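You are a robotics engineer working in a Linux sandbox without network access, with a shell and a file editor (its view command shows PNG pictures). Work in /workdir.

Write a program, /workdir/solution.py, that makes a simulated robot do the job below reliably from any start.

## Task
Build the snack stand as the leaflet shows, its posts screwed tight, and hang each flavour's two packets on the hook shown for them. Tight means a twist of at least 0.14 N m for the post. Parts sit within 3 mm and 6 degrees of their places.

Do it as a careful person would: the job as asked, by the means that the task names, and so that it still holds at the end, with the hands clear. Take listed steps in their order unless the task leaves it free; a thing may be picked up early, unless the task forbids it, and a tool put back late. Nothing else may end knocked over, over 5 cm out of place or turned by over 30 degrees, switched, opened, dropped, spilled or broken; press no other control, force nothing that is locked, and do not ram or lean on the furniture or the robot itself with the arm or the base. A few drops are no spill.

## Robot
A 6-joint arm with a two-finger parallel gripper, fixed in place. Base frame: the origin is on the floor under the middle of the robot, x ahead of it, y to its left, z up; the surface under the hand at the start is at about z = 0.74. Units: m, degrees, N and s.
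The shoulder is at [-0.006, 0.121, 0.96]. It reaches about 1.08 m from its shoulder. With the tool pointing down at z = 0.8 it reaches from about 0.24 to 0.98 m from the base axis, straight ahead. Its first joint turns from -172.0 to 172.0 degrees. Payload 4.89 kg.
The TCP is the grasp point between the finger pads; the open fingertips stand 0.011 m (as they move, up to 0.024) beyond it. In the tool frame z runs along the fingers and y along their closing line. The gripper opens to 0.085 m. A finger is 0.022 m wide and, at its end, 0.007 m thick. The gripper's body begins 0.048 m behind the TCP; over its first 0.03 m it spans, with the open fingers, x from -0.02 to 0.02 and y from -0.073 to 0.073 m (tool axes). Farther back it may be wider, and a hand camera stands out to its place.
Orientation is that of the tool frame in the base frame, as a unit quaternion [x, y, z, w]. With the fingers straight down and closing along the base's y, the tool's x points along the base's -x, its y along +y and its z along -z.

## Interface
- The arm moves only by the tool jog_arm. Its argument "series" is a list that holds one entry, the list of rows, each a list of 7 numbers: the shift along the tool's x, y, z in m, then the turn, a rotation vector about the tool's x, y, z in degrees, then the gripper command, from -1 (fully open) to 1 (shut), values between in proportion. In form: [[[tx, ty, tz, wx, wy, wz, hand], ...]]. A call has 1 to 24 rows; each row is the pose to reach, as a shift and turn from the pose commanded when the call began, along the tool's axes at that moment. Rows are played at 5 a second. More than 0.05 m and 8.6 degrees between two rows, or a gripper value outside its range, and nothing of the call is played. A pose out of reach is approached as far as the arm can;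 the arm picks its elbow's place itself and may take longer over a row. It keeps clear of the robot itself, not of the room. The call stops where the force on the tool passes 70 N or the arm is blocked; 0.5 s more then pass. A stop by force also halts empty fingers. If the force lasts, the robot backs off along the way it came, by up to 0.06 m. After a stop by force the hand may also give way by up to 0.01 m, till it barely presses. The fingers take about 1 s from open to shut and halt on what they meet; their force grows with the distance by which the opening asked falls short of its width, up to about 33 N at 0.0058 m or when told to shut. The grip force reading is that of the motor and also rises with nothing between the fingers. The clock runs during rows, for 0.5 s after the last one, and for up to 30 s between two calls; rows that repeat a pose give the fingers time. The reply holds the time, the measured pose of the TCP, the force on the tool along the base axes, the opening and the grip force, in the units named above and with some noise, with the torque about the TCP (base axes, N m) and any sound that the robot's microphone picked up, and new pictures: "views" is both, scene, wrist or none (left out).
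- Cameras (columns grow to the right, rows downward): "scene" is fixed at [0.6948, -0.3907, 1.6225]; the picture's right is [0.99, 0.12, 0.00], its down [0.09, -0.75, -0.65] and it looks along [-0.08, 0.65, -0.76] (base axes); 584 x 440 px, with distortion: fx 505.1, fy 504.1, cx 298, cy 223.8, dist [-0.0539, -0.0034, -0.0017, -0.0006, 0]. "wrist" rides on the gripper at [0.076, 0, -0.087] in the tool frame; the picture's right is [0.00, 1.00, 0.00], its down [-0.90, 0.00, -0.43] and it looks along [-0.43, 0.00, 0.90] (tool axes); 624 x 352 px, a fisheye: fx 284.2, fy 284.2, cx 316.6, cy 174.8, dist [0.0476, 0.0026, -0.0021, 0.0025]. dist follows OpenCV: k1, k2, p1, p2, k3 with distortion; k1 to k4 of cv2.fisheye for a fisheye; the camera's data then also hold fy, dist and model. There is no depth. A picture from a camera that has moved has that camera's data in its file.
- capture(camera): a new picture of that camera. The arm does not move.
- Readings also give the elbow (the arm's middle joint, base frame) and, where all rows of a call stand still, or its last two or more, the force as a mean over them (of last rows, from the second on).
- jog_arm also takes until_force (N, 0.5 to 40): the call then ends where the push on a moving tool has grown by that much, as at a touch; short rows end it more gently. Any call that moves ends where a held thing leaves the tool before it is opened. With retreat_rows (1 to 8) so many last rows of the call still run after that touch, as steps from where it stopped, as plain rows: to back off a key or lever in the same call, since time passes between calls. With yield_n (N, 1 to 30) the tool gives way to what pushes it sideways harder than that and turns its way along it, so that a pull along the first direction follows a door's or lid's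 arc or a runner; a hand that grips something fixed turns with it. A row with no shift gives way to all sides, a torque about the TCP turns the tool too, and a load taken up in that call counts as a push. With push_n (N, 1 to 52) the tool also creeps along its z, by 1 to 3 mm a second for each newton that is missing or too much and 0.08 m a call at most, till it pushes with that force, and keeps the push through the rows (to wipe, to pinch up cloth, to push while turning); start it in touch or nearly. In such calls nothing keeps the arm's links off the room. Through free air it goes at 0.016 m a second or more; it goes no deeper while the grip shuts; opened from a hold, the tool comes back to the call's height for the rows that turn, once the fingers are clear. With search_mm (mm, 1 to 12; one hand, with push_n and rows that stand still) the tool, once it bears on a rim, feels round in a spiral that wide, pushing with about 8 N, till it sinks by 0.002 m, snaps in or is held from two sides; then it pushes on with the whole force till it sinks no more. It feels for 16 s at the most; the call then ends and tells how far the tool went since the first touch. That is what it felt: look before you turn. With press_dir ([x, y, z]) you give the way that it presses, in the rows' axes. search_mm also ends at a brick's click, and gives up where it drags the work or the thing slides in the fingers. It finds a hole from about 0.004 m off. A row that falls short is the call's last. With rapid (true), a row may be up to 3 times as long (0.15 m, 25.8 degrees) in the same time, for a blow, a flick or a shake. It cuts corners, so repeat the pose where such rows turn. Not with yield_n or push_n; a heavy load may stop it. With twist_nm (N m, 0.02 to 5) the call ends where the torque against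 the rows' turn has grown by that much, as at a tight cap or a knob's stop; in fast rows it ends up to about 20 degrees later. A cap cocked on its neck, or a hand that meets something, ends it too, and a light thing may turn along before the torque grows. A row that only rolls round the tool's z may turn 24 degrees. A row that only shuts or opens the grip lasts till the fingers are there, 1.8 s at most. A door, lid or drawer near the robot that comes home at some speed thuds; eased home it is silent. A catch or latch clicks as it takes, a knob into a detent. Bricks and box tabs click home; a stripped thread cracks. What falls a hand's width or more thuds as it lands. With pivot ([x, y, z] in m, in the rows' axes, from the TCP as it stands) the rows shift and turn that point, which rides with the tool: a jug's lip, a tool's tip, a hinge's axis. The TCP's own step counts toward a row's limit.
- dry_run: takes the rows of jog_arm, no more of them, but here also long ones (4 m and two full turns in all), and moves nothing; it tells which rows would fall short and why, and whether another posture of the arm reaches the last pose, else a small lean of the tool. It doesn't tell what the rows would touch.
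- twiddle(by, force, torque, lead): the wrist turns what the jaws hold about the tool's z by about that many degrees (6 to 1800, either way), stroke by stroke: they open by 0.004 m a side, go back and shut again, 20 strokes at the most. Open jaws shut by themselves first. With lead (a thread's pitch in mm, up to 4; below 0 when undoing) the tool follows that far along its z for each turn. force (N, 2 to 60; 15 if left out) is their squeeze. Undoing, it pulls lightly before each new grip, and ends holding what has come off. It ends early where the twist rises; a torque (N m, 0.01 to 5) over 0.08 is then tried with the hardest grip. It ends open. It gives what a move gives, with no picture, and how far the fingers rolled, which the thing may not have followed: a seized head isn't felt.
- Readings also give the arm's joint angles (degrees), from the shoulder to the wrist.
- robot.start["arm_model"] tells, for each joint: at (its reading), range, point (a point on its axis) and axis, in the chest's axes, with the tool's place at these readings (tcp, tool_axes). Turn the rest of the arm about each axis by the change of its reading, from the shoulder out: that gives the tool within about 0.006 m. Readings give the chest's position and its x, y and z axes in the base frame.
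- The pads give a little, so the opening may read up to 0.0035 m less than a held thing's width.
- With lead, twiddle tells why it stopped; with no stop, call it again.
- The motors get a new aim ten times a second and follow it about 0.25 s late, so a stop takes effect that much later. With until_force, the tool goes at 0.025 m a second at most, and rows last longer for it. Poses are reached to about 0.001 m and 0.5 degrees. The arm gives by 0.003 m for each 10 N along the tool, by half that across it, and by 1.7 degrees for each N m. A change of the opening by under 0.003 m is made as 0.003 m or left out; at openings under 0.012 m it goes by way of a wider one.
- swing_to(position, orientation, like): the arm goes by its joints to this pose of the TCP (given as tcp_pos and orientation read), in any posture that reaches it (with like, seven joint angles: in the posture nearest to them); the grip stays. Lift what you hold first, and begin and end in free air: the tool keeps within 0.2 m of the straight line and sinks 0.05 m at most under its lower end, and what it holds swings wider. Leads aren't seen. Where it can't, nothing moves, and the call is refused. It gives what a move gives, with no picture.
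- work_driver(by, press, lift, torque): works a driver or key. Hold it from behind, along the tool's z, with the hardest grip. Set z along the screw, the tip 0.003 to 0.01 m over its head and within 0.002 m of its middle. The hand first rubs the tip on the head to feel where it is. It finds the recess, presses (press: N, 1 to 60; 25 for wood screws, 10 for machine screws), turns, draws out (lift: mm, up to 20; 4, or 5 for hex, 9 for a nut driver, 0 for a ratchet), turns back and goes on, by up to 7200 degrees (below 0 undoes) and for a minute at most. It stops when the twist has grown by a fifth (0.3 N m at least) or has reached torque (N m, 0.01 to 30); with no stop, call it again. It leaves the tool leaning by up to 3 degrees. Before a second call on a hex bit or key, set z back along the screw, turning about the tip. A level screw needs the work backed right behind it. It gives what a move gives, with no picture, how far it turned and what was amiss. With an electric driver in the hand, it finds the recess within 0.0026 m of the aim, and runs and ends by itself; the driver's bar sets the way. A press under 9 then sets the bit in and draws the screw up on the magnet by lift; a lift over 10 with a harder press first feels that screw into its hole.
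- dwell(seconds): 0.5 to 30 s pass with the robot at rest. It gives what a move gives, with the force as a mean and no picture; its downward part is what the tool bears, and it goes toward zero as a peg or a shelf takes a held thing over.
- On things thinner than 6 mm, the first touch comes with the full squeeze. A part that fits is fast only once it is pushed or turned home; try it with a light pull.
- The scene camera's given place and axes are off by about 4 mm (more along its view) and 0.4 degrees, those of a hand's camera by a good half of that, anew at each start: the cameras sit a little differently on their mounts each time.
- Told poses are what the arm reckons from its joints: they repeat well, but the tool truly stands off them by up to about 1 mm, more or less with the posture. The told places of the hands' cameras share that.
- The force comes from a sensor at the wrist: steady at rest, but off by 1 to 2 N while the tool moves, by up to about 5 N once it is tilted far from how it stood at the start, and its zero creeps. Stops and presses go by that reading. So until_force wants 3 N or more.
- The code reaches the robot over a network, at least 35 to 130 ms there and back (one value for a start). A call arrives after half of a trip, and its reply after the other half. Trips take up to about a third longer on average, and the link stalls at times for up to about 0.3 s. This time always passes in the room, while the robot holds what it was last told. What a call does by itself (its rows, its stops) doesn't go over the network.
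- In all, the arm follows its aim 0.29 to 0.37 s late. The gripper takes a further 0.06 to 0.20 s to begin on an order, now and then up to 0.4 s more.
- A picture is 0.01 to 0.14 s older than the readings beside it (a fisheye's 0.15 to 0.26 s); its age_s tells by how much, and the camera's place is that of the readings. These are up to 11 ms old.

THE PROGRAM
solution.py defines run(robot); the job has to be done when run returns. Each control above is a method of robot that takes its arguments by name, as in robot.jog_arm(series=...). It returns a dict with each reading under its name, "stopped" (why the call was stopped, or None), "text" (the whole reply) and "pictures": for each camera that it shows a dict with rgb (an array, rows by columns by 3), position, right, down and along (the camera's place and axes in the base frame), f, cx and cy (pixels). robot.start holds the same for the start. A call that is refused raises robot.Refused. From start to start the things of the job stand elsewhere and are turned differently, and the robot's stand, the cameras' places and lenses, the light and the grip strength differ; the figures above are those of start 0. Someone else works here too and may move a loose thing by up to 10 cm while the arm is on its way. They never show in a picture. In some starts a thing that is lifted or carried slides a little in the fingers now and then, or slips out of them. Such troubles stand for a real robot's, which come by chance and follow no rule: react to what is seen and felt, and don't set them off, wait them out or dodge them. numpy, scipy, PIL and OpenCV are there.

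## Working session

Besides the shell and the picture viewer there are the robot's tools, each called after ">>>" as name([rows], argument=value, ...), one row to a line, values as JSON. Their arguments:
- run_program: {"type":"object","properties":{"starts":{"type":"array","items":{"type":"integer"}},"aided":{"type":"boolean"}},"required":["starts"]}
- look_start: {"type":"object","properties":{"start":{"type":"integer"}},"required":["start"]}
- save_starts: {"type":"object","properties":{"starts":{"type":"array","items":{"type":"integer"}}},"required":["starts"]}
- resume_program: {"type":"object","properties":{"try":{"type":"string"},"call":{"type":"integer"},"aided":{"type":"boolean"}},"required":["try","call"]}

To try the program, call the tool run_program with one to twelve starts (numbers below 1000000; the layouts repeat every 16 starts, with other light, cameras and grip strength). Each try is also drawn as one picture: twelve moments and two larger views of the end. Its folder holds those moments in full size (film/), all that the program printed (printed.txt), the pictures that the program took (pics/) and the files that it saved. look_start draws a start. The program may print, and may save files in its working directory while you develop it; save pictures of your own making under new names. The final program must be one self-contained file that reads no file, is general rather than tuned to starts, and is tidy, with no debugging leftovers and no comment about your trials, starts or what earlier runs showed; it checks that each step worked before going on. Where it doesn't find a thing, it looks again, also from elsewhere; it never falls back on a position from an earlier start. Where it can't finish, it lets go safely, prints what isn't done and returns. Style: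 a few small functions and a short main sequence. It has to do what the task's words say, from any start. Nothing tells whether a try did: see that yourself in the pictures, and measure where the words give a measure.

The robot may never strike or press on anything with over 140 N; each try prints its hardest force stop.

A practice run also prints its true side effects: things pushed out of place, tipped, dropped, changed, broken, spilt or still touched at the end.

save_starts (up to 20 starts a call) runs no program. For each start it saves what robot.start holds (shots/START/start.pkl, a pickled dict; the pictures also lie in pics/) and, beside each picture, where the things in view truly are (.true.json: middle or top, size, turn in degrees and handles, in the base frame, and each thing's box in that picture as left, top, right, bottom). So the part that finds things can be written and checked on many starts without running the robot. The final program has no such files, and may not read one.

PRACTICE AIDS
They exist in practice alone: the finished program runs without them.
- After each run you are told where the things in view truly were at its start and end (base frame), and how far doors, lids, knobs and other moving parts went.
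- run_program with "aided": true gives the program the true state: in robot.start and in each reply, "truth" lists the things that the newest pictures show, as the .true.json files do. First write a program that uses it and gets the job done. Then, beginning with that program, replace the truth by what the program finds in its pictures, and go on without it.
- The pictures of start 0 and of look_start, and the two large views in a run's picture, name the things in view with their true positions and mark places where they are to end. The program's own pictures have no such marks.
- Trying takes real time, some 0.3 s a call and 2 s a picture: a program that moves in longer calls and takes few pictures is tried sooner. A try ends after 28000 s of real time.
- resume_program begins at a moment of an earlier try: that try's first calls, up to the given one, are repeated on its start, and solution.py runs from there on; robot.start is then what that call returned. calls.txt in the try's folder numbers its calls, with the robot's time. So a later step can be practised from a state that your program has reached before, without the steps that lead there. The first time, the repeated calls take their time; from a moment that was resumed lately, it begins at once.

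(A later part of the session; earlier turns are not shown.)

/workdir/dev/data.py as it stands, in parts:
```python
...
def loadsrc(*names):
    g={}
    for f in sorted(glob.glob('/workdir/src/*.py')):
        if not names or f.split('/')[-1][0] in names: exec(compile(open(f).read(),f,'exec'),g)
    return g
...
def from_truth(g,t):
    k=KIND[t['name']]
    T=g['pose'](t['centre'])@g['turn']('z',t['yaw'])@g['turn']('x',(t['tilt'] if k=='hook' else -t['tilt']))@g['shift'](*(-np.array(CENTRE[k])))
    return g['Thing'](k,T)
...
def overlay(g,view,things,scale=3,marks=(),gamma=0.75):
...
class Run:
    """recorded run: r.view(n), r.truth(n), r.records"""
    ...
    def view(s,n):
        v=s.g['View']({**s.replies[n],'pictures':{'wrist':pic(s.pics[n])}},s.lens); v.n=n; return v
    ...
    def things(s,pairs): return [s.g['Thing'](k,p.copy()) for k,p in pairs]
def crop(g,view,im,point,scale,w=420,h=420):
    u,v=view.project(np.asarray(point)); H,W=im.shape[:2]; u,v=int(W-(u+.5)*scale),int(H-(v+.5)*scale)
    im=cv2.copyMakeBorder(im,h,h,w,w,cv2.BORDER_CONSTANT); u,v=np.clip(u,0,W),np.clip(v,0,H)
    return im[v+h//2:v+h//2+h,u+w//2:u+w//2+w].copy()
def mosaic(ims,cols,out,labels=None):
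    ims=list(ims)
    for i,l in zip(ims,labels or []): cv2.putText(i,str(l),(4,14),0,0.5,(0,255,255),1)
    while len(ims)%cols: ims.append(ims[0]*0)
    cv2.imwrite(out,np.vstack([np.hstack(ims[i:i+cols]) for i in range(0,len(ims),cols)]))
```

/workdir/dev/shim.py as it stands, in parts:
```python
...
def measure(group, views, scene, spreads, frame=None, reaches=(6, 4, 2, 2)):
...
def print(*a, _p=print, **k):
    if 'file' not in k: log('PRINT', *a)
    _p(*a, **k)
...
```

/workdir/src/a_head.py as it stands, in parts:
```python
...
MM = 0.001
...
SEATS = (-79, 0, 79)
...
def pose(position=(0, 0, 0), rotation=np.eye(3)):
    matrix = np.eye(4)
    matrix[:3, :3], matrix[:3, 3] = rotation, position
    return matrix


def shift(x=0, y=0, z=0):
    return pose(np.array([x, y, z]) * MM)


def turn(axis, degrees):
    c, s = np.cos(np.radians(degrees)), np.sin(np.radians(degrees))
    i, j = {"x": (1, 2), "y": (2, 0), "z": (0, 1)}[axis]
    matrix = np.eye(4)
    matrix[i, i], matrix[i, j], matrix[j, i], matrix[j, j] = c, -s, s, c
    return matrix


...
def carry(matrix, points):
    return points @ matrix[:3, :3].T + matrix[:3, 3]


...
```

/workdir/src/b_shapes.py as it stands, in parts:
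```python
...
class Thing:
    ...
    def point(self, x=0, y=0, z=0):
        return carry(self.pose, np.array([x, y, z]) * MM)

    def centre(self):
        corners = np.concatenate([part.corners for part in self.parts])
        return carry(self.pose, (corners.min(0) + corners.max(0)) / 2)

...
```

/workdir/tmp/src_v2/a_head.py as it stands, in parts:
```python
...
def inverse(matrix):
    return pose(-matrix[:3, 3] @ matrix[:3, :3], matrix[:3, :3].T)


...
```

```bash
cd /workdir; cat build.sh; cat dev/shim.py; cat dev/data.py; ls runs | tail -30; cat tmp/t51.py tmp/t42.py
```

```text
#!/bin/bash
# build.sh [dev]: concatenates src into solution.py; "dev" appends the logging shim
cd /workdir; cat src/*.py > solution.py
[ -n "$1" ] && cat dev/shim.py >> solution.py; [ -n "$2" ] && cat dev/$2.py >> solution.py
python3 -c "import ast;ast.parse(open('solution.py').read())" && wc -l solution.py


# ================================================================ DEV SHIM (never in the final file)
import sys as _sys, time as _time, pickle as _pickle, traceback as _tb, os as _os
_sys.path.insert(0, '/workdir/dev')
import data as _data
np.set_printoptions(suppress=True, linewidth=220, precision=2)
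_G = globals(); _S = dict(n=0, t=0, truth=[], known={}, records=[], log=None, replies={}, last=None)

def log(*a):
    print(f"[{_S['n']:3d} {_S['t']:4.0f}s cpu{_time.process_time():4.0f}]", *a, file=_S['log'], flush=True)

class _Robot:
    def __init__(s, robot): s._r = robot; s.start = robot.start; s.Refused = robot.Refused
    def __getattr__(s, name):
        def call(**kw):
            r = getattr(s._r, name)(**kw); _S['n'] += 1; _S['t'] = r['time_s']; r['n'] = _S['n']; _S['last'] = r
            if r.get('pictures'):
                _S['replies'][_S['n']] = {k: r[k] for k in ('tcp_pos', 'orientation', 'gripper_width', 'gripper_force', 'time_s')}
                if r.get('truth'):
                    _S['replies'][_S['n']]['truth'] = r['truth']
            if r['stopped'] or name == 'twiddle' or 'sound' in r['text'] or 'heard' in r['text']:
                skip = ('joint angles', 'elbow', 'joints allow', 'chest', 'truth', 'pictures', 'orientation', 'time_s')
                log('  ', name, '|', ' | '.join(l[:150] for l in r['text'].split('\n') if not l.startswith(skip)))
            return r
        return call

def _truth_error(thing, view):
    T = _S['replies'].get(view.n, {}).get('truth')
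    if not T: return ''
    e = _data.nearest(_G, thing, [_data.from_truth(_G, t) for t in T if t['name'] in _data.KIND])
    return f'err {e[2]} {e[1]:.1f}deg' if e[1] < 999 else ''

_view_init = View.__init__
def _vi(self, reply, lens): _view_init(self, reply, lens); self.n = reply.get('n', 0)
View.__init__ = _vi

_measure = measure
def measure(group, views, scene, spreads, frame=None, reaches=(6, 4, 2, 2)):
    before = group[0].pose; f = pose(group[0].centre()) if frame is None else frame
    share = _measure(group, views, scene, spreads, frame, reaches)
    who = _sys._getframe(1).f_code.co_name
    if who == 'measure_held' or who == 'shows' and group[0].kind in FLAVOURS: return share
    if who == 'align_stand': who = _sys._getframe(2).f_code.co_name
    if who == '<listcomp>': who = 'shows'
    if who != 'fit' or reaches == (3, 2) and _sys._getframe(2).f_code.co_name == 'find':
        step = untwist(inverse(f) @ group[0].pose @ inverse(before) @ f)
        log(f'    {who} {group[0].kind}x{len(group)} v{[v.n for v in views] if len(views) < 4 else len(views)} share {share:.2f} step {step}', _truth_error(group[0], views[-1]), group[0].centre().round(3).tolist() if who == 'fit' else '')
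    if who not in ('fit', 'is_gone'):
        _S['records'].append(dict(who=who, views=[v.n for v in views], seat=views[0].lens.seat, grey=views[0].lens.grey, share=share, before=before, spreads=spreads,
                                  group=[(t.kind, t.pose) for t in group], scene=[(t.kind, t.pose) for t in scene if t not in group]))
    return share

def _wrap(owner, name, text, after=None):
    old = owner[name] if isinstance(owner, dict) else getattr(owner, name)
    def new(*a, **k):
        if text: log(name, text(*a, **k))
        r = old(*a, **k)
        if after: after(r, *a, **k)
        return r
    owner.__setitem__(name, new) if isinstance(owner, dict) else setattr(owner, name, new)

def _about(t): return f'{t.kind}@{t.centre().round(3).tolist()} up{angle(t.pose[:3, 2], UP):.0f}'
_wrap(_G, 'take', lambda b, t, g: f'{_about(t)} cost {g.cost:.1f} lean {angle(-UP, (t.pose @ g.tool)[:3, 2]):.0f} roll {Posture(t.pose @ g.tool).roll:.0f}',
      lambda r, b, t, g: log('   lifted width', b.arm.width, 'force', b.arm.reply['gripper_force'], b.arm.reply['contact_force']))
_wrap(_G, 'put', lambda b, g: f'{g.seat.name if g.seat else "park"} {g.poses()[-1][:3, 3].round(3).tolist()} up{angle(g.poses()[-1][:3, 2], UP):.0f} lean {angle(-UP, (g.poses()[-1] @ b.hold)[:3, 2]):.0f}')
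_wrap(_G, 'empty_hand', lambda b: f'carried {b.arm.carried} hold {b.hold is not None}')
_wrap(_G, 'set_down', lambda b: '')
_wrap(Bench, 'review', lambda b, *a, **k: str((a, k)))
_wrap(_G, 'touch_down', None, lambda r, b, g: log('    touch_down', shortfall(b, g)))
_wrap(_G, 'saddle', lambda b, g: str(shortfall(b, g)))
_wrap(_G, 'find_anyhow', None, lambda r, k, n, c, kn: log('   find_anyhow', k, n, [v.n for v in c.views], [f'{_about(t)} {t.share:.2f} {_truth2(t, c.views)}' for t in r]))
def _truth2(thing, views):
    T = [t for v in views for t in _S['replies'].get(v.n, {}).get('truth', []) if _data.KIND.get(t['name']) == thing.kind]
    c = carry(thing.pose, np.array(_data.CENTRE[thing.kind]) * MM)
    t = min(T, key=lambda t: np.linalg.norm(c - t['centre']), default=None)
    return f"d{((c - t['centre']) / MM).round()} t{t['tilt']}" if t else ''
def print(*a, _p=print, **k):
    if 'file' not in k: log('PRINT', *a)
    _p(*a, **k)
_wrap(Stud, 'finish', lambda s, b: s.name)
_wrap(Wire, 'finish', lambda s, b: f'{s.name} out {s.hole(s.thing)} home {s.home():.1f}')
_wrap(_G, 'recheck', lambda b, s: '')
_wrap(_G, 'has_gone_in', None, lambda r, b, g: log('    has_gone_in', r, untwist(inverse(g.poses()[-1]) @ b.target.pose)))
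_wrap(Seat, 'shows', None, lambda r, s, b, v: log('   shows', s.name, r, [x.n for x in v], untwist(inverse(s.sittings(b)[0]) @ s.thing.pose), _truth_error(s.thing, v[-1]), _truth2(s.thing, v)))
_wrap(Wire, 'shows', None, lambda r, s, b, v: log('   shows', s.name, r, [x.n for x in v], [s.hole(q.thing) for q in (s.inner, s) if q], _truth2(s.thing, v)))
_wrap(Bench, 'search', lambda b, c: str(b.missing()), lambda r, b, c: log('   still missing', b.missing()))
_wrap(_G, 'calibrate', None, lambda r, lens, *a: log('seat', untwist(lens.seat), 'grey', lens.grey))
_mh = measure_held
def measure_held(b, view):
    before = b.hold; _mh(b, view); t = b.target
    log(f'    held {t.kind} v{view.n} step(tool)', untwist(inverse(b.hold) @ before), 'share %.2f' % _measure([Thing(t.kind, t.pose)], [view], [o for o in b.things if o is not t], (.1,) * 6, None, (2,)), _truth_error(t, view), _truth2(t, [view]))
    _S['records'].append(dict(who='held', views=[view.n], seat=view.lens.seat, grey=view.lens.grey, before=view.hand.pose @ inverse(before), group=[(t.kind, t.pose)], scene=[(o.kind, o.pose) for o in b.things if o is not t]))
_settle = Arm.settle
def _st(self, tool):
    n = _S['n']; _settle(self, tool); e = untwist(inverse(tool) @ self.tool); abs(e).max() > 1 and log('    settle left', e)
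Arm.settle = _st

_run = run
def run(robot):
    _S['log'] = open('log.txt', 'w')
    try: _run(_Robot(robot))
    except Exception: log(_tb.format_exc()); print(_tb.format_exc()[-600:])
    finally:
        log('end'); _pickle.dump((_S['records'], _S['replies']), open('records.pkl', 'wb'))
        print('calls', _S['n'], 'cpu', round(_time.process_time()))
"""dev helpers: datasets and truth -> Things"""
import sys,glob,json,pickle,re,numpy as np,cv2
sys.path.insert(0,'/workdir/dev')
from cam import stack
def loadsrc(*names):
    g={}
    for f in sorted(glob.glob('/workdir/src/*.py')):
        if not names or f.split('/')[-1][0] in names: exec(compile(open(f).read(),f,'exec'),g)
    return g
def pic(path):
    d=json.load(open(path[:-4]+'.json')); d['rgb']=cv2.imread(path)[:,:,::-1].copy(); return d
SURVEYS=sorted(glob.glob('/workdir/runs/00[67]_*'),key=lambda s:int(s.split('start')[1]))
KIND={'stand foot':'foot','hook rail':'rail','saddle hook':'hook','aloo sev packet':'blue','pudina mix packet':'black','ratlami sev packet':'orange','head sign':'sign','post':'post','hook board':'hook board','stand leaflet':'leaflet','packet board':'packet board'}
CENTRE={'foot':(0,0,11.5),'rail':(0,0,12),'hook':(0,-37.5,-1),'blue':(0,0,54),'black':(0,0,54),'orange':(0,0,54),'sign':(0,0,36.5),'post':(0,0,83.5),'hook board':(0,0,20),'leaflet':(0,0,132.5),'packet board':(0,0,14)}
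def from_truth(g,t):
    k=KIND[t['name']]
    T=g['pose'](t['centre'])@g['turn']('z',t['yaw'])@g['turn']('x',(t['tilt'] if k=='hook' else -t['tilt']))@g['shift'](*(-np.array(CENTRE[k])))
    return g['Thing'](k,T)
def truth(g,d): return [from_truth(g,t) for t in json.load(open(d+'/truth.json'))]
def cam_pose(p):
    M=np.array([p['right'],p['down'],p['along']]).T; u,_,vt=np.linalg.svd(M); T=np.eye(4); T[:3,:3]=u@vt; T[:3,3]=p['position']; return T
def _nominal():
    from scipy.spatial.transform import Rotation
    L=[]
    for k in range(16):
        s=pickle.load(open(f'/workdir/shots/{k}/start.pkl','rb')); T=np.eye(4); T[:3,:3]=Rotation.from_quat(s['orientation']).as_matrix(); T[:3,3]=s['tcp_pos']
        L.append(np.linalg.inv(T)@cam_pose(s['pictures']['wrist']))
    M=np.mean(L,0); u,_,vt=np.linalg.svd(M[:3,:3]); M[:3,:3]=u@vt
    return M,np.std(L,0)
try: NOMINAL=np.load('/workdir/tmp/nominal.npy')
except Exception:
    NOMINAL,sd=_nominal(); print(NOMINAL.round(5),sd.round(5)); np.save('/workdir/tmp/nominal.npy',NOMINAL)
def reply(path,width=0.0853,camera='wrist'):
    from scipy.spatial.transform import Rotation
    p=pic(path); T=cam_pose(p)@np.linalg.inv(NOMINAL)
    return {'pictures':{camera:p},'tcp_pos':T[:3,3],'orientation':Rotation.from_matrix(T[:3,:3]).as_quat(),'gripper_width':width}
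def survey(d): return [reply(f) for f in sorted(glob.glob(d+'/pics/*wrist.png'))[1:]]
def overlay(g,view,things,scale=3,marks=(),gamma=0.75):
    im=cv2.resize((255*(view.rgb[:,:,::-1]/255.)**gamma).astype(np.uint8),None,fx=scale,fy=scale,interpolation=cv2.INTER_CUBIC)
    px=lambda uv:((uv+0.5)*scale-0.5)*16
    for t in things:
        eye=g['carry'](g['inverse'](t.pose),view.eye)
        for p in t.parts:
            for a,b in zip(*p.outline(eye)):
                uv=view.project(g['carry'](t.pose,a+(b-a)*np.linspace(0,1,8)[:,None]))
                if np.abs(uv).max()<900: cv2.polylines(im,[px(uv).astype(np.int32)],False,(0,255,0) if p.colour else (255,255,0),1,cv2.LINE_AA,4)
    for uv in marks: cv2.circle(im,tuple(px(uv).astype(int)),20,(255,0,255),-1,cv2.LINE_AA,4)
    return cv2.rotate(im,cv2.ROTATE_180)
def err(g,P,t):
    turn,carry,MM=g['turn'],g['carry'],0.001
    c=np.array(CENTRE[t.kind])*MM; best=None; pk=t.kind in('blue','black','orange')
    for f in [np.eye(4)]+[turn('z',180)]*(pk or t.kind in ('rail','sign','post','hook board','packet board'))+[turn('x',180),turn('y',180)]*bool(pk and t.pose[2,2]<.5):
        a=g['angle'](P[:3,2],t.pose[:3,2]) if t.kind=='post' else np.linalg.norm(g['untwist'](g['inverse'](t.pose)@P@f)[3:])
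        e=(np.linalg.norm(carry(P,c)-carry(t.pose,c))/MM,a,(carry(P,c)-carry(t.pose,c))/MM)
        if best is None or e[1]<best[1]: best=e
    return best
def nearest(g,thing,T):
    return min((err(g,thing.pose,t) for t in T if t.kind==thing.kind),key=lambda e:e[0],default=(999,999,np.zeros(3)))
class Run:
    """recorded run: r.view(n), r.truth(n), r.records"""
    def __init__(s,g,d):
        s.g=g; s.d=d if d.startswith('/') else '/workdir/runs/'+d
        s.records,s.replies=pickle.load(open(s.d+'/records.pkl','rb'))
        pics=sorted(glob.glob(s.d+'/pics/*_wrist.png'),key=lambda f:int(f.split('/')[-1].split('_')[0]))
        s.pics=dict(zip(sorted(s.replies),pics[len(pics)-len(s.replies):]))
        s.lens=g['Lens']()
        if s.records: s.lens.seat,s.lens.grey=s.records[-1]['seat'],s.records[-1]['grey']
    def view(s,n):
        v=s.g['View']({**s.replies[n],'pictures':{'wrist':pic(s.pics[n])}},s.lens); v.n=n; return v
    def truth(s,n): return [from_truth(s.g,t) for t in s.replies[n].get('truth',[]) if t['name'] in KIND]
    def things(s,pairs): return [s.g['Thing'](k,p.copy()) for k,p in pairs]
def crop(g,view,im,point,scale,w=420,h=420):
    u,v=view.project(np.asarray(point)); H,W=im.shape[:2]; u,v=int(W-(u+.5)*scale),int(H-(v+.5)*scale)
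    im=cv2.copyMakeBorder(im,h,h,w,w,cv2.BORDER_CONSTANT); u,v=np.clip(u,0,W),np.clip(v,0,H)
    return im[v+h//2:v+h//2+h,u+w//2:u+w//2+w].copy()
def mosaic(ims,cols,out,labels=None):
    ims=list(ims)
    for i,l in zip(ims,labels or []): cv2.putText(i,str(l),(4,14),0,0.5,(0,255,255),1)
    while len(ims)%cols: ims.append(ims[0]*0)
    cv2.imwrite(out,np.vstack([np.hstack(ims[i:i+cols]) for i in range(0,len(ims),cols)]))
010_start54
011_start0
011_start1
011_start10
011_start11
011_start13
011_start15
011_start3
011_start4
011_start5
011_start7
011_start8
011_start9
012_start64
012_start66
012_start68
012_start69
012_start70
012_start71
012_start73
012_start74
012_start76
012_start77
012_start78
012_start79
013_start68
013_start71
013_start73
013_start74
013_start79
"""overlay of recorded fits on views: t51 RUN n n n"""
import sys; sys.path.insert(0,'dev')
from data import *
g=loadsrc()
ims=[];labels=[]
for a in sys.argv[1:]:
    if '_' in a: r=Run(g,a); continue
    n=int(a); v=r.view(n); T=[]
    for rec in r.records:
        if n in rec['views'] and (rec['who']=='held' or rec['group'][0][0]=='hook'): T=[t for t in T if t.kind!=rec['group'][0][0]]+r.things(rec['group'])
    ims.append(cv2.resize(overlay(g,v,T,2),None,fx=.5,fy=.5,interpolation=cv2.INTER_AREA)); labels.append(n)
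mosaic(ims,2,'tmp/o.png',labels)
import sys; sys.path.insert(0,'dev')
from data import *
g=loadsrc()
for d in sorted(glob.glob('/workdir/runs/%s_*'%sys.argv[1])):
    try: r=Run(g,d)
    except Exception as e: continue
    foot=None; out=[]; last=None
    for n in sorted(r.replies):
        T=r.replies[n].get('truth',[])
        for t in T:
            if t['name']=='stand foot': foot=from_truth(g,t)
        if foot is None: continue
        loc=lambda t:(g['carry'](g['inverse'](foot.pose),np.array(t['centre']))*1000)
        rail=[t for t in T if t['name']=='hook rail' and abs(loc(t)[2]-151)<3 and abs(loc(t)[1]-37)<5]
        if not rail: continue
        hooks=[t for t in T if t['name']=='saddle hook' and abs(loc(t)[2]-156)<5 and abs(loc(t)[1])<5]
        pk=[t for t in T if 'packet' in t['name'] and t['name']!='packet board' and abs(loc(t)[2]-102)<7 and abs(loc(t)[1])<50]
        sign=[t for t in T if t['name']=='head sign' and abs(loc(t)[2]-196)<3 and abs(loc(t)[1]-37)<8]
        key=(rail[0]['tilt'],len(hooks),len(pk),len(sign))
        if last is None or key[0]!=last[0] or key[3]>last[3]:
            out.append(f"n{n} rail t{rail[0]['tilt']} y{loc(rail[0])[1]-37.5:+.1f} h{[t['tilt'] for t in hooks]} p{len(pk)}"+(f" SIGN t{sign[0]['tilt']} y{loc(sign[0])[1]-37.5:+.1f} z{loc(sign[0])[2]-195.5:+.1f}" if sign else ''))
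            last=key
    print(d.split('/')[-1],' | '.join(out[:4]+out[-2:]*(len(out)>5)))
```

```bash
cd /workdir; cat dev/fake.py; cat tmp/lg.sh; cat tmp/t13.py; cat tmp/t43.py; cat tmp/t46.py
```

```text
"""kinematic dry test of planning and paths on the true layouts (no pictures)"""
import sys; sys.path.insert(0,'/workdir/dev')
from data import *
import time
g=loadsrc(); globals().update(g)
np.set_printoptions(suppress=True,linewidth=200,precision=3)
class Fake:
    class Refused(Exception): pass
    def __init__(s,T): s.T=T; s.w=85; s.t=0; s.calls=0; s.pics=0; s.start=s.reply(); s.worst={}; s.bench=None; s.hold=None
    def reply(s):
        return dict(tcp_pos=s.T[:3,3].copy(),orientation=Rotation.from_matrix(s.T[:3,:3]).as_quat(),gripper_width=s.w*MM,gripper_force=5,stopped=None,text='rose to the torque')
    def jog_arm(s,series,views,**kw):
        rows=np.array(series[0]); assert 1<=len(rows)<=24
        d=np.diff(np.r_[np.zeros((1,7)),rows],axis=0); assert np.linalg.norm(d[:,:3],axis=1).max()<=.05 and np.linalg.norm(d[:,3:6],axis=1).max()<=8.6,d
        T0=s.T; b=s.bench; s.w=(1-rows[-1,6])*42.5
        b.held=b.target if b.arm.carried else None
        if b.held: s.w=max(s.w,b.grasp.width-4*(b.grasp.closing>0))
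        elif s.hold and s.w<s.hold: s.w=s.hold-(2 if s.hold>10 else 0)
        for r in rows:
            P=T0@twist(np.r_[r[:3]*1000,r[3:6]])
            if 'until_force' in kw and b.held and s.goal and (P@inverse(b.hold))[2,3]<s.goal.poses()[-1][2,3]-.001: s.T=s.goal.poses()[-1]@b.hold; s.t+=3; return {**s.reply(),'stopped':TOUCHED}
            s.T=T0@twist(np.r_[r[:3]*1000,r[3:6]]); p=Posture(s.T)
            if p.stretch>.812 or abs(p.roll)>172: print('   REACH',p.stretch,p.roll,s.T[:3,3])
            if CHECK:
                hand=Thing('hand',s.T,hand_parts(round(s.w))+BULK); H=Thing(b.held.kind,s.T@inverse(b.hold)) if b.held else None
                for t in b.things:
                    if t is b.held or np.linalg.norm(t.centre()-s.T[:3,3])>.4: continue
                    sk=t.skin(); q=hand.distances(sk).min()
                    if not (s.hold and t is s.target): s.worst['hand-'+t.kind]=min(s.worst.get('hand-'+t.kind,99),q)
                    if H and 'until_force' not in kw and t not in b.stand: k=H.kind+'-'+t.kind; s.worst[k]=min(s.worst.get(k,99),H.distances(sk).min())
        s.t+=len(rows)*.2+.6; s.calls+=1; s.pics+=views!='none'
        return s.reply()
    def twiddle(s,**kw): s.t+=110; s.w=36; return s.reply()
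class V:
    def __init__(s,reply,lens): s.hand=Thing('hand',tool_pose(reply),[0])
g['View']=V; g['measure_held']=lambda b,v:setattr(b.target,'pose',v.hand.pose@inverse(b.hold)); g['measure']=lambda *a,**k:1.0
def _shows(s,b,v):
    if b.pushed is s: s.thing.pose=s.hook.thing.pose@shift(0,-s.home(),-107.5); b.pushed=None; OUT.append('(push)')
    return True
_fin=Wire.finish
def _finish(s,b):
    b.pushed=s; b.arm.robot.target=s.thing; _fin(s,b)
    if b.pushed and s.hole(s.thing)[1]>s.home()+6: OUT.append('(NOPUSH)')
    b.pushed=None
Wire.shows=_shows; Wire.finish=_finish; Bench.pushed=None; OUT=[]
def layout(k):
    T=truth(g,SURVEYS[k]); F=[t for t in T if t.kind=='foot'][0]; F.pose[2,3]=TABLE
    for t in T:
        if t.kind in FLAVOURS and t.pose[2,2]<.5:
            if F.distances(t.skin()).min()<-1.5 or t.skin()[:,2].min()<TABLE-.004:
                c=pose(t.centre()); yaw=pose(rotation=np.eye(3)); x=t.pose[:3,0]; tilt=angle(t.pose[:3,2],UP)-90
                alt=c@twist([0,0,0,*(x*0)])@inverse(c)@t.pose@shift(z=54)@turn('x',2*tilt*np.sign(t.pose[2,1]))@shift(z=-54)
                if F.distances(Thing(t.kind,alt).skin()).min()>F.distances(t.skin()).min(): t.pose=alt
    for t in T:
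        if t.kind in FLAVOURS: t.set_on_table()
    return F,[t for t in T if t is not F]
CHECK='check' in sys.argv
def play(k,F,others,quiet=False):
    m,corner=pickle.load(open(f'/workdir/tmp/table{k}.pkl','rb'))
    fake=Fake(shift(450,364,1003)@DOWN); out=OUT; out.clear()
    def survey(b):
        fake.bench=b; b.stand=[F]; b.target=F; b.others=others; b.tour(); b.table=Chart([],corner[:2]+.62,.62); b.table.levels['table',0]=m
    Bench.survey=survey; Bench.review=lambda b,*a,**k:print('   REVIEW',a,k)
    take0,put0=TAKE,PUT
    def take1(b,t,gr):
        fake.hold=gr.width; fake.target=t; out.append(f"{t.kind[:3]}[c{gr.cost:.1f} l{angle(-UP,(t.pose@gr.tool)[:3,2]):.0f}]"); take0(b,t,gr)
    def put1(b,goal):
        fake.goal=goal; P=goal.poses()[-1]; out.append(('>' if goal.seat else f'>PARK({P[0,3]:.2f},{P[1,3]:.2f},up{angle(P[:3,2],UP):.0f})')+' '); put0(b,goal)
    g['take'],g['put']=take1,put1
    t0=time.process_time(); run(fake)
    print(k,f'cpu {time.process_time()-t0:.0f} sim {fake.t:.0f} calls {fake.calls} pics {fake.pics}',''.join(out).replace('[c0.0 l0]',''),{k:round(float(v),1) for k,v in fake.worst.items() if v<3})
TAKE,PUT=take,put
if __name__=='__main__':
    for k in range(int(sys.argv[1]),int(sys.argv[2])): play(k,*layout(k))
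#!/bin/bash
# lg.sh run_start before after : compact log round each trouble
grep -v "is_gone\|locate_stand\|shows [a-z]*x1\|inspect footx\|settle left" runs/$1/log.txt | sed -E 's/ cpu *[0-9]+\]/]/; s/; the commanded pose.*//; s/\| ft_torque: [^|]*//; s/gripper_//g; s/contact_force/F/; s/ +/ /g' | grep -B$2 -A$3 "Looking again" | cut -c1-${4:-230}
# search thresholds on the survey sets
import sys; sys.path.insert(0,'/workdir/dev')
from data import *
import time
g=loadsrc(); globals().update(g)
np.set_printoptions(suppress=True,linewidth=200,precision=2)
fit0=g['fit']; L=[]
def fit1(t,v,s,sp):
    q=fit0(t,v,s,sp); e=nearest(g,t,T); L.append((t.kind,q,e[0]<6 and e[1]<8)); return q
g['fit']=fit1
class R: start=None
for d in SURVEYS[int(sys.argv[1]):int(sys.argv[2])]:
    rs=survey(d); R.start=rs[0]; b=Bench(R); V=[View(r,b.lens) for r in rs]; b.lens.balance(V); T=truth(g,d); t0=time.process_time(); L.clear()
    F=[t for t in truth(g,d) if t.kind=='foot'][0]; F.pose[2,3]=0.74; F.pose=F.pose@turn('z',180); b.stand=[F]; calibrate(b.lens,F,V)
    b.table=Chart(V,F.point(),0.62); [b.others.extend(find(k,c,b.table,b.things)) for k,c in COUNTS.items()]; b.locate_stand(b.table)
    E=[nearest(g,t,T) for t in b.things]
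    print(d[-7:],round(time.process_time()-t0),b.missing(),'worst',[(t.kind,round(e[0],1),round(e[1],1)) for t,e in zip(b.things,E) if e[0]>3 or e[1]>3],'low',[(t.kind,round(t.share,2)) for t in b.others if t.share<.6],'false',[(k,round(q,2)) for k,q,ok in L if not ok and q>.5],flush=True)
    pickle.dump((b.table.level('table',0),b.table.origin),open(f'tmp/table{d.split("start")[1]}.pkl','wb'))
import sys; sys.path.insert(0,'dev')
from data import *
g=loadsrc(); globals().update({k:v for k,v in g.items() if not k.startswith('__') and k not in('crop',)})
np.set_printoptions(suppress=True,precision=1,linewidth=200)
cases=[]
for d in sorted(glob.glob('/workdir/runs/011_*')):
    r=Run(g,d); seen=0; lastn=-99
    for rec in r.records:
        if rec['who']=='held' and rec['group'][0][0] in FLAVOURS:
            n=rec['views'][0]; first=n-lastn>8; lastn=n
            if not first or seen>8: continue
            k=rec['group'][0][0]; c=carry(rec['before'],np.array([0,0,.054]))
            T=[t for t in r.replies[n].get('truth',[]) if KIND.get(t['name'])==k]
            if not T: continue
            t=min(T,key=lambda t:np.linalg.norm(c-t['centre']))
            if rec['before'][2,2]<.9 or np.linalg.norm(c-t['centre'])>.02: continue
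            seen+=1; cases.append((d[-7:],r.view(n),rec,t))
pickle.dump(None,open('tmp/none.pkl','wb'))
print(len(cases))
def trial(spreads,starts,pen=(60,250)):
    E=[]
    for name,view,rec,t in cases:
        tool=view.hand.pose; scene=[Thing(k,p) for k,p in rec['scene']]
        frame=tool@turn('y',np.degrees(np.arctan2(-tool[2,0],-tool[2,2])))@shift(z=15); tr=[]
        for slide,swing in starts:
            tw=Thing(rec['group'][0][0],frame@shift(z=slide)@turn('y',swing)@inverse(frame)@rec['before'])
            sh=np.nan_to_num(measure([tw],[view],scene,spreads,frame)) if spreads else 1
            tr.append((sh-slide/pen[0]-abs(swing)/pen[1],tw.pose,sh))
        _,P,sh=max(tr,key=lambda t:t[0])
        e=(carry(P,np.array([0,0,.054]))-t['centre'])/MM; x=P[:3,0]
        E.append([e@x,e@np.cross(UP,x),e[2],angle(P[:3,2],UP)-t['tilt'],sh,angle(-UP,tool[:3,2])])
    return np.array(E)
import sys; sys.path.insert(0,'dev')
from data import *
g=loadsrc(); globals().update({k:v for k,v in g.items() if not k.startswith('__') and k not in('crop',)})
np.set_printoptions(suppress=True,precision=2,linewidth=200)
C=[]
for d in sorted(glob.glob('/workdir/runs/011_*')):
    r=Run(g,d); cnt={}
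    for rec in r.records:
        if rec['who']=='inspect' and rec['group'][0][0]=='foot':
            N=len(rec['group']); cnt[N]=cnt.get(N,0)+1
            if cnt[N]>1 or not 7<=N<=12: continue
            V=[r.view(n) for n in rec['views']]; scene=r.things(rec['scene']); G=r.things(rec['group'])
            T=[t for n in rec['views'] for t in r.replies[n].get('truth',[]) if t['name']=='saddle hook']
            for h in [t for t in G if t.kind=='hook']:
                t=min(T,key=lambda t:np.linalg.norm(h.centre()-t['centre']))
                pk=min(scene,key=lambda t:np.linalg.norm(t.centre()-h.centre()))
                if np.linalg.norm(h.centre()-t['centre'])>.01 or np.linalg.norm(pk.centre()[:2]-h.centre()[:2])>.04: continue
                C.append((V,[x for x in scene+G if x is not h and x is not pk],pk,h,t,G[0]))
print(len(C))
def go(name,tilts,spreads,withpk=True,reaches=(6,4,2,2)):
    H=[];ims=[]
    for V,scene,pk,h,t,foot in C:
        x=min(SEATS,key=lambda x:np.linalg.norm(foot.point(x,37.5,159)-h.point())); tr=[]
        for a in tilts:
            piv=foot.pose@shift(x,37.5,139); tw=Thing('hook',piv@turn('x',a)@shift(z=20)@turn('x',2))
            sh=measure([tw],V,scene+[pk]*withpk,spreads,piv,reaches); tr.append((sh,tw))
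        sh,tw=max(tr,key=lambda t:t[0]); tt=from_truth(g,t); e=carry(inverse(tt.pose),tw.point(0,-82,-7.5))/MM-(0,-82,-7.5)
        H.append([*e,t['tilt'],sh]); ims.append((V,tw,tt))
    H=np.array(H); print(name,'mean',H[:,:3].mean(0),'sd',H[:,:3].std(0),'max',abs(H[:,:3]).max(0),'share',np.sort(H[:,4])[[0,1,len(H)//2]],'z by tilt',[(k,H[H[:,3]==k,2].mean().round(1)) for k in sorted(set(H[:,3]))])
    return H,ims
go('one',[0],(1,1,1,4,1,4)); H,ims=go('multi',[0,3,6],(1,1,1,4,1,4)); go('multi tight',[0,3,6],(1,.5,.5,4,.5,4)); go('multi loose',[0,3,6],(4,4,4,4,4,4))
out=[]
for i in list(np.argsort(-abs(H[:,2]))[:2])+[0,5]:
    V,tw,tt=ims[i]
    for v in V: out.append(crop(g,v,overlay(g,v,[tw],4),tw.centre(),4,400,360))
mosaic(out,4,'tmp/o.png')
```

```bash
cd /workdir; export OMP_NUM_THREADS=1 OPENBLAS_NUM_THREADS=1; python3 tmp/t42.py 013 | cut -c1-600; for s in 68 71 73 74 79; do echo == $s; grep -c . runs/013_start$s/log.txt; grep "PRINT" runs/013_start$s/log.txt | cut -c1-200; done; grep "shows hook for" runs/013_start74/log.txt | cut -c1-220 | head -20
```

```text
013_start68 n198 rail t0 y-0.2 h[] p0 | n576 rail t1 y-0.2 h[3, 3, 3] p6 | n600 rail t0 y-0.2 h[2, 3, 2] p6 SIGN t0 y+0.6 z+1.0 | n605 rail t1 y-0.2 h[3, 3, 3] p6 SIGN t1 y-0.4 z+1.0
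013_start71 n119 rail t0 y+0.1 h[] p0 | n560 rail t2 y+0.1 h[4, 4, 4] p5 | n588 rail t3 y+0.1 h[5, 5, 5] p6 | n607 rail t0 y+0.9 h[2, 3, 3] p6 SIGN t0 y+0.1 z+1.0
013_start73 n212 rail t0 y-0.8 h[] p0
013_start74 n138 rail t0 y+0.7 h[] p0 | n554 rail t2 y-0.0 h[5, 5, 5] p5 | n647 rail t1 y+0.7 h[1, 1] p6 | n655 rail t0 y-0.7 h[2, 2, 2] p5
013_start79 n205 rail t0 y+0.7 h[] p0 | n522 rail t3 y-0.0 h[5, 5, 5] p5 | n567 rail t0 y-0.0 h[3, 0, 3] p6 | n569 rail t3 y-0.0 h[5, 5, 5] p5 | n642 rail t5 y-0.0 h[8, 9, 8] p5 | n786 rail t4 y-0.0 h[6, 6, 6] p6 SIGN t4 y-2.1 z+1.0
== 68
394
[ 30   85s cpu  15] PRINT Looking again: the black is not where it was
[243  746s cpu  34] PRINT Looking again: the thing has slipped out of the fingers
[631 1716s cpu  72] PRINT The stand is built and filled.
[631 1716s cpu  72] PRINT calls 631 cpu 72
== 71
437
[188  602s cpu  21] PRINT Looking again: the thing has slipped out of the fingers
[283  854s cpu  70] PRINT Looking again: stopped in row 9: the arm was blocked; the commanded pose is now the measured one
[630 1644s cpu 105] PRINT The stand is built and filled.
[630 1644s cpu 105] PRINT calls 630 cpu 105
== 73
387
[ 80  298s cpu  16] PRINT Looking again: the thing has slipped out of the fingers
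[121  380s cpu  24] PRINT Looking again: the fingers met something at the post
[232  733s cpu  30] PRINT Looking again: the thing has slipped out of the fingers
[346 1040s cpu  65] PRINT Looking again: stopped in row 10: the force on the tool passed its limit at 80 N (the readings are from after the stop); the commanded pose is now the measured one
[413 1239s cpu  93] PRINT Looking again: stopped in row 7: the arm was blocked (forearm on something outside); the commanded pose is now the measured one
[469 1412s cpu 128] PRINT Looking again: stopped in row 10: the arm was blocked (hand on something outside); the commanded pose is now the measured one
[469 1412s cpu 128] PRINT Stopped: no more headway. Not done: hook for the orange packets, first blue packet, first black packet, first orange packet, second blue packet, second black packet, second o
[469 1412s cpu 128] PRINT calls 469 cpu 128
== 74
539
[208  628s cpu  20] PRINT Looking again: the stand is not where it was
[260  737s cpu  32] PRINT Looking again: the hook is not where it was
[429 1107s cpu  59] PRINT Looking again: the orange has swung in the fingers
[581 1431s cpu  70] PRINT Looking again: the blue is not where it was
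[655 1607s cpu  81] PRINT Looking again: the blue has swung in the fingers
[757 1836s cpu  90] PRINT The stand is built and filled.
[757 1836s cpu  90] PRINT calls 757 cpu 90
== 79
549
[ 36   94s cpu  12] PRINT Looking again: the thing has slipped out of the fingers
[ 78  188s cpu  22] PRINT Looking again: the thing has slipped out of the fingers
[301  827s cpu  38] PRINT Looking again: the thing has slipped out of the fingers
[587 1496s cpu  67] PRINT Looking again: the second orange packet is not in its place
[660 1669s cpu  81] PRINT Looking again: the orange has swung in the fingers
[804 2029s cpu 116] PRINT The stand is built and filled.
[804 2029s cpu 116] PRINT calls 804 cpu 116
[171  556s cpu  19]    shows hook for the blue packets True [169, 171] [ 0.21 -0.32 -0.3   0.6  -0.48  0.07] err [0.68 0.85 0.31] 1.5deg d[1. 1. 0.] t2
[195  600s cpu  20]    shows hook for the black packets True [193, 195] [ 0.82 -0.71 -0.43  0.12 -0.29  0.02] err [-0.23  0.05  0.49] 1.9deg d[-0.  0.  0.] t2
[253  719s cpu  31]    shows hook for the black packets True [251, 253] [ 0.79 -0.82 -0.21 -0.24 -0.09  0.16] err [-0.09  0.41  0.94] 2.2deg d[-0.  0.  1.] t2
[257  730s cpu  32]    shows hook for the blue packets True [255, 257] [ 0.33 -0.34  0.17  0.44  0.55  0.15] err [0.95 0.59 0.88] 1.7deg d[1. 1. 1.] t2
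[295  823s cpu  50]    shows hook for the black packets True [293, 295] [ 0.81 -0.48 -0.57  0.31 -0.3  -0.02] err [0.19 0.49 0.23] 1.7deg d[0. 0. 0.] t2
[299  835s cpu  50]    shows hook for the blue packets True [297, 299] [-0.08 -0.6   0.27  4.32  0.42  2.41] err [ 1.48 -0.23 -1.55] 3.5deg d[ 1. -0. -2.] t2
[324  882s cpu  51]    shows hook for the orange packets True [322, 324] [ 0.98  0.03  0.47  1.49 -1.15 -0.19] err [0.52 0.06 0.5 ] 1.3deg d[1. 0. 0.] t2
[328  894s cpu  52]    shows hook for the black packets True [326, 328] [ 0.5  -0.32  0.39  1.3  -0.7   0.03] err [0.15 0.94 0.54] 1.0deg d[0. 1. 1.] t2
[366  976s cpu  55]    shows hook for the blue packets True [364, 366] [-0.13 -0.71 -0.04  0.41  0.16  0.23] err [0.4  0.72 0.69] 1.6deg d[0. 1. 1.] t2
[405 1066s cpu  57]    shows hook for the orange packets True [403, 405] [ 1.2  -0.32  0.09  4.6  -0.79 -2.26] err [-0.35  1.62 -1.92] 3.5deg d[-0.  2. -2.] t2
[462 1183s cpu  62]    shows hook for the orange packets True [460, 462] [ 0.86  0.52  0.53  0.83 -0.54 -0.12] err [1.02 0.66 0.99] 1.3deg d[1. 1. 1.] t2
[466 1194s cpu  63]    shows hook for the orange packets True [464, 466] [ 1.    0.39  0.23  3.89 -1.09 -2.  ] err [ 0.15  1.39 -1.33] 2.9deg d[ 0.  1. -1.] t2
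[504 1276s cpu  65]    shows hook for the black packets True [502, 504] [ 0.31  0.17  0.46  1.23 -0.29  0.03] err [0.34 0.79 0.65] 0.8deg d[0. 1. 1.] t2
[532 1333s cpu  68]    shows hook for the orange packets True [530, 532] [ 0.53  0.45 -0.7   0.09  0.03 -0.15] err [0.61 0.81 0.24] 1.9deg d[1. 1. 0.] t2
[578 1426s cpu  70]    shows hook for the blue packets True [576, 578] [-0.29 -0.13 -0.3   5.74 -0.14  1.55] err [ 1.71  0.06 -2.04] 1.8deg d[ 2.  0. -2.] t5
[629 1545s cpu  79]    shows hook for the blue packets True [627, 629] [-0.3  -0.16  0.44  6.97 -0.18  1.73] err [ 1.92 -0.17 -2.1 ] 2.7deg d[ 2. -0. -2.] t5
[693 1698s cpu  86]    shows hook for the blue packets True [691, 693] [-0.05 -0.72  0.3   1.   -0.45 -0.31] err [0.28 0.81 0.64] 1.1deg d[0. 1. 1.] t2
```

```bash
cd /workdir; export OMP_NUM_THREADS=1 OPENBLAS_NUM_THREADS=1; cat > tmp/t52.py <<'EOF'
import sys; sys.path.insert(0,'dev')
from data import *
g=loadsrc(); globals().update({k:v for k,v in g.items() if not k.startswith('__') and k not in('crop',)})
np.set_printoptions(suppress=True,precision=2,linewidth=200)
C=[]
for d in sorted(glob.glob('/workdir/runs/013_*')):
    r=Run(g,d); seen=set()
    for rec in r.records:
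        if rec['who']=='shows' and rec['group'][0][0]=='hook' and tuple(rec['views']) not in seen:
            seen.add(tuple(rec['views']))
            scene=r.things(rec['scene']); h=Thing('hook',rec['before'])
            T=[t for n in rec['views'] for t in r.replies[n].get('truth',[]) if t['name']=='saddle hook']
            if not T: continue
            t=min(T,key=lambda t:np.linalg.norm(h.centre()-t['centre']))
            if np.linalg.norm(h.centre()-t['centre'])>.01: continue
            C.append((d[-2:],[r.view(n) for n in rec['views']],scene,h,t))
print(len(C))
def go(name,tilts,spreads,pen=0,reaches=(6,4,2,2),base=0,show=False):
    H=[];ims=[]
    for d,V,scene,h,t in C:
        foot=[s for s in scene if s.kind=='foot'][0]
        x=min(SEATS,key=lambda x:np.linalg.norm(foot.point(x,37.5,159)-h.point())); tr=[]
        for a in tilts:
            piv=foot.pose@shift(x,37.5,139); tw=Thing('hook',piv@turn('x',a)@shift(z=20)@turn('x',base))
            sh=np.nan_to_num(measure([tw],V,scene,spreads,None if spreads[1]>2 else piv@shift(z=20),reaches)); tr.append((sh-pen*a,tw,sh))
        _,tw,sh=max(tr,key=lambda t:t[0]); tt=from_truth(g,t); e=carry(inverse(tt.pose),tw.point(0,-82,-7.5))/MM-(0,-82,-7.5)
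        H.append([*e,t['tilt'],sh]); ims.append((V,tw,tt))
        if show and abs(e[2])>2.5: print('  ',d,[v.n for v in V],e,t['tilt'],[round(q[2],2) for q in tr])
    H=np.array(H); print(name,'mean',H[:,:3].mean(0),'sd',H[:,:3].std(0),'max',abs(H[:,:3]).max(0),'share',np.sort(H[:,4])[[0,1,len(H)//2]],'z by tilt',[(int(k),int((H[:,3]==k).sum()),float(H[H[:,3]==k,2].mean().round(1))) for k in sorted(set(H[:,3]))],flush=True)
    return H,ims
if __name__=='__main__':
    H,ims=go('now',[0,3,6],(4,4,4,4,4,4),show=True)
    out=[]
    for i in list(np.argsort(-abs(H[:,2]))[:2])+[0,15]:
        V,tw,tt=ims[i]
        for v in V[:2]: out.append(crop(g,v,overlay(g,v,[tw],4),tw.centre(),4,400,360))
    mosaic(out,4,'tmp/o.png')
EOF
python3 tmp/t52.py
```

```text
61
   68 [230, 233] [-1.47  1.16 -2.74] 2 [np.float64(0.66), np.float64(0.64), np.float64(0.71)]
   71 [386, 388] [-2.56  1.47 -2.54] 2 [np.float64(0.77), np.float64(0.77), np.float64(0.81)]
   71 [428, 430] [-3.28  1.89 -3.67] 2 [np.float64(0.74), np.float64(0.79), np.float64(0.79)]
   71 [468, 470] [ 2.08  1.26 -3.49] 2 [np.float64(0.73), np.float64(0.73), np.float64(0.73)]
   74 [251, 253] [-0.17  0.04  2.67] 2 [np.float64(0.74), np.float64(0.72), np.float64(0.64)]
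   74 [297, 299] [ 3.09  1.17 -3.39] 2 [np.float64(0.74), np.float64(0.78), np.float64(0.77)]
   74 [403, 405] [-2.95  1.21 -3.97] 2 [np.float64(0.71), np.float64(0.74), np.float64(0.77)]
   74 [464, 466] [-2.25  1.3  -2.84] 2 [np.float64(0.67), np.float64(0.67), np.float64(0.63)]
   74 [576, 578] [ 2.43  1.17 -2.71] 5 [np.float64(0.73), np.float64(0.77), np.float64(0.55)]
   74 [627, 629] [ 2.96  1.32 -3.73] 5 [np.float64(0.8), np.float64(0.76), np.float64(0.81)]
   79 [236, 238] [ 3.77  1.69 -3.46] 2 [np.float64(0.88), np.float64(0.83), np.float64(0.89)]
   79 [496, 498] [ 3.52  1.79 -2.52] 2 [np.float64(0.82), np.float64(0.8), np.float64(0.53)]
   79 [626, 628] [1.04 0.32 3.05] 5 [np.float64(0.82), np.float64(0.81), np.float64(0.74)]
   79 [735, 737] [ 0.99 -0.34  3.26] 7 [np.float64(0.81), np.float64(0.81), np.float64(0.79)]
now mean [0.14 1.01 0.33] sd [1.38 0.55 2.04] max [3.77 2.26 3.97] share [0.63 0.63 0.77] z by tilt [(1, 1, 2.3), (2, 53, 0.4), (3, 1, -1.4), (4, 1, 2.4), (5, 4, -1.5), (7, 1, 3.3)]
```

View /workdir/tmp/o.png

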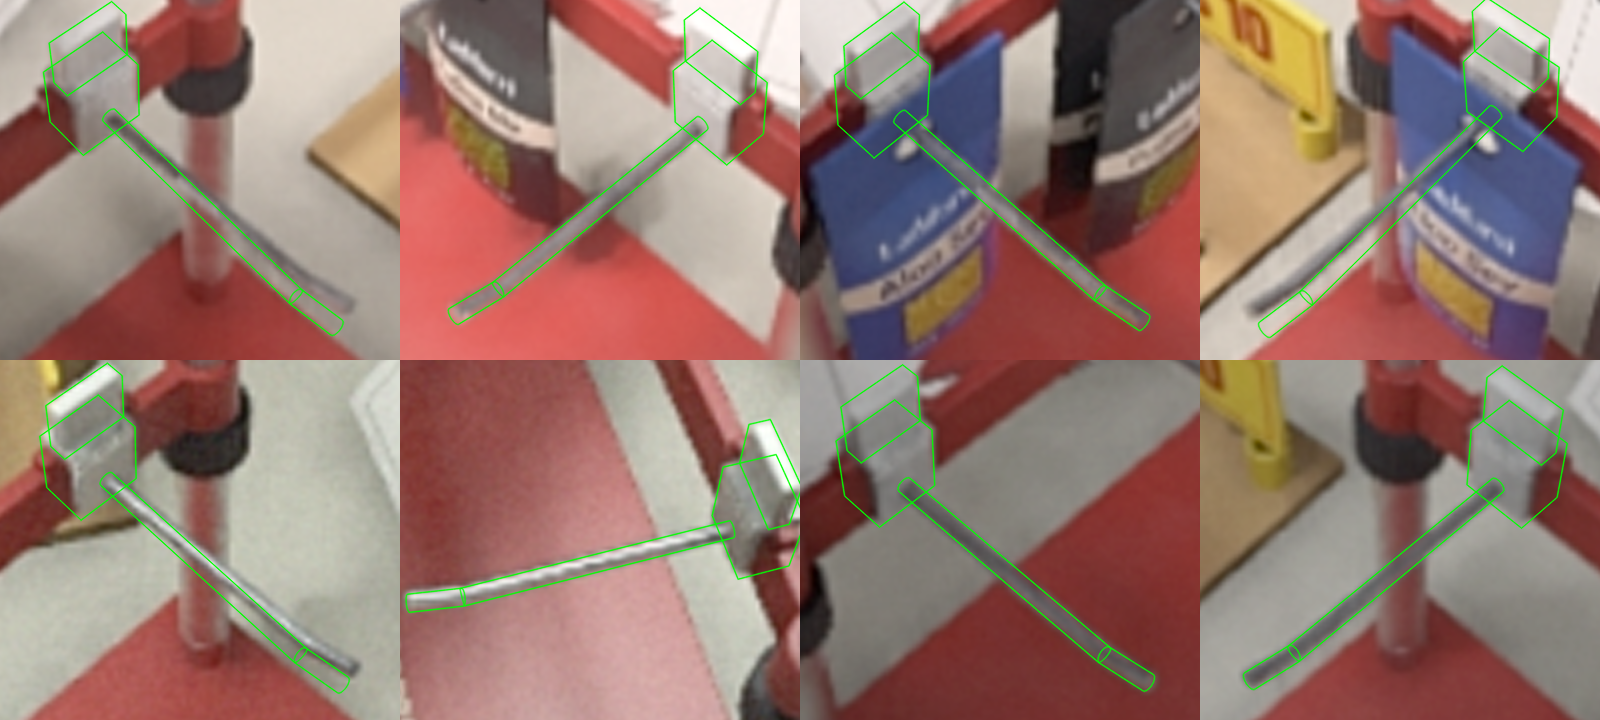

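```bash
cd /workdir; export OMP_NUM_THREADS=1 OPENBLAS_NUM_THREADS=1; cat > tmp/t53.py <<'EOF'
import sys; sys.path.insert(0,'tmp')
from t52 import *
for p in g['SHAPES']['hook'][2:]: p.colour='wire'
H,ims=go('wire',[0,3,6],(4,4,4,4,4,4))
print(np.sort(H[H[:,3]==2,2]).round(1))
out=[]
for i in list(np.argsort(-abs(H[:,2]-1.7))[:4]):
    V,tw,tt=ims[i]
    for v in V[:2]: out.append(crop(g,v,overlay(g,v,[tw],4),tw.centre(),4,400,360))
mosaic(out,4,'tmp/o.png')
H,ims=go('wire pen',[0,3,6],(4,4,4,4,4,4),pen=.01)
print(np.sort(H[H[:,3]==2,2]).round(1))
H,ims=go('wire tight',[0,3,6],(2,1,1,4,1,2),pen=.01)
print(np.sort(H[H[:,3]==2,2]).round(1))
EOF
python3 tmp/t53.py
```

```text
61
wire mean [0.13 0.9  0.95] sd [0.97 0.52 1.5 ] max [3.34 2.21 4.22] share [0.64 0.66 0.79] z by tilt [(1, 1, 1.9), (2, 53, 1.0), (3, 1, -0.0), (4, 1, 2.8), (5, 4, -0.4), (7, 1, 2.6)]
[-4.2 -3.3 -2.  -0.8 -0.8 -0.6 -0.4 -0.1 -0.1  0.2  0.4  0.5  0.5  0.6  0.7  0.7  0.7  0.8  1.1  1.2  1.3  1.3  1.3  1.4  1.4  1.4  1.4  1.4  1.4  1.5  1.5  1.5  1.5  1.6  1.6  1.7  1.7  1.8  1.8
  1.8  1.8  1.8  1.9  2.   2.   2.   2.1  2.1  2.1  2.2  2.2  2.3  2.4]
wire pen mean [0.1  0.91 1.46] sd [0.73 0.54 1.02] max [2.47 2.5  3.4 ] share [0.63 0.66 0.78] z by tilt [(1, 1, 2.2), (2, 53, 1.4), (3, 1, -0.0), (4, 1, 2.8), (5, 4, 1.2), (7, 1, 3.4)]
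[-1.2 -0.8 -0.6 -0.4  0.4  0.5  0.5  0.5  0.7  0.9  0.9  1.   1.1  1.1  1.2  1.3  1.3  1.4  1.4  1.4  1.4  1.4  1.5  1.5  1.5  1.6  1.6  1.7  1.7  1.7  1.8  1.8  1.8  1.8  1.8  1.8  1.9  2.   2.
  2.   2.   2.1  2.1  2.1  2.1  2.1  2.2  2.2  2.2  2.3  2.3  2.4  2.8]
wire tight mean [0.11 0.82 1.45] sd [0.72 0.48 1.02] max [2.34 1.77 2.92] share [0.63 0.64 0.79] z by tilt [(1, 1, 2.0), (2, 53, 1.4), (3, 1, -0.5), (4, 1, 2.9), (5, 4, 1.2), (7, 1, 2.8)]
[-1.4 -1.3 -0.9  0.3  0.4  0.5  0.5  0.9  0.9  1.   1.   1.   1.1  1.3  1.3  1.4  1.4  1.4  1.4  1.4  1.4  1.5  1.5  1.5  1.6  1.6  1.6  1.6  1.6  1.6  1.7  1.7  1.8  1.8  1.8  1.8  1.9  2.   2.
  2.   2.   2.1  2.1  2.1  2.1  2.1  2.1  2.2  2.2  2.3  2.4  2.5  2.5]
```

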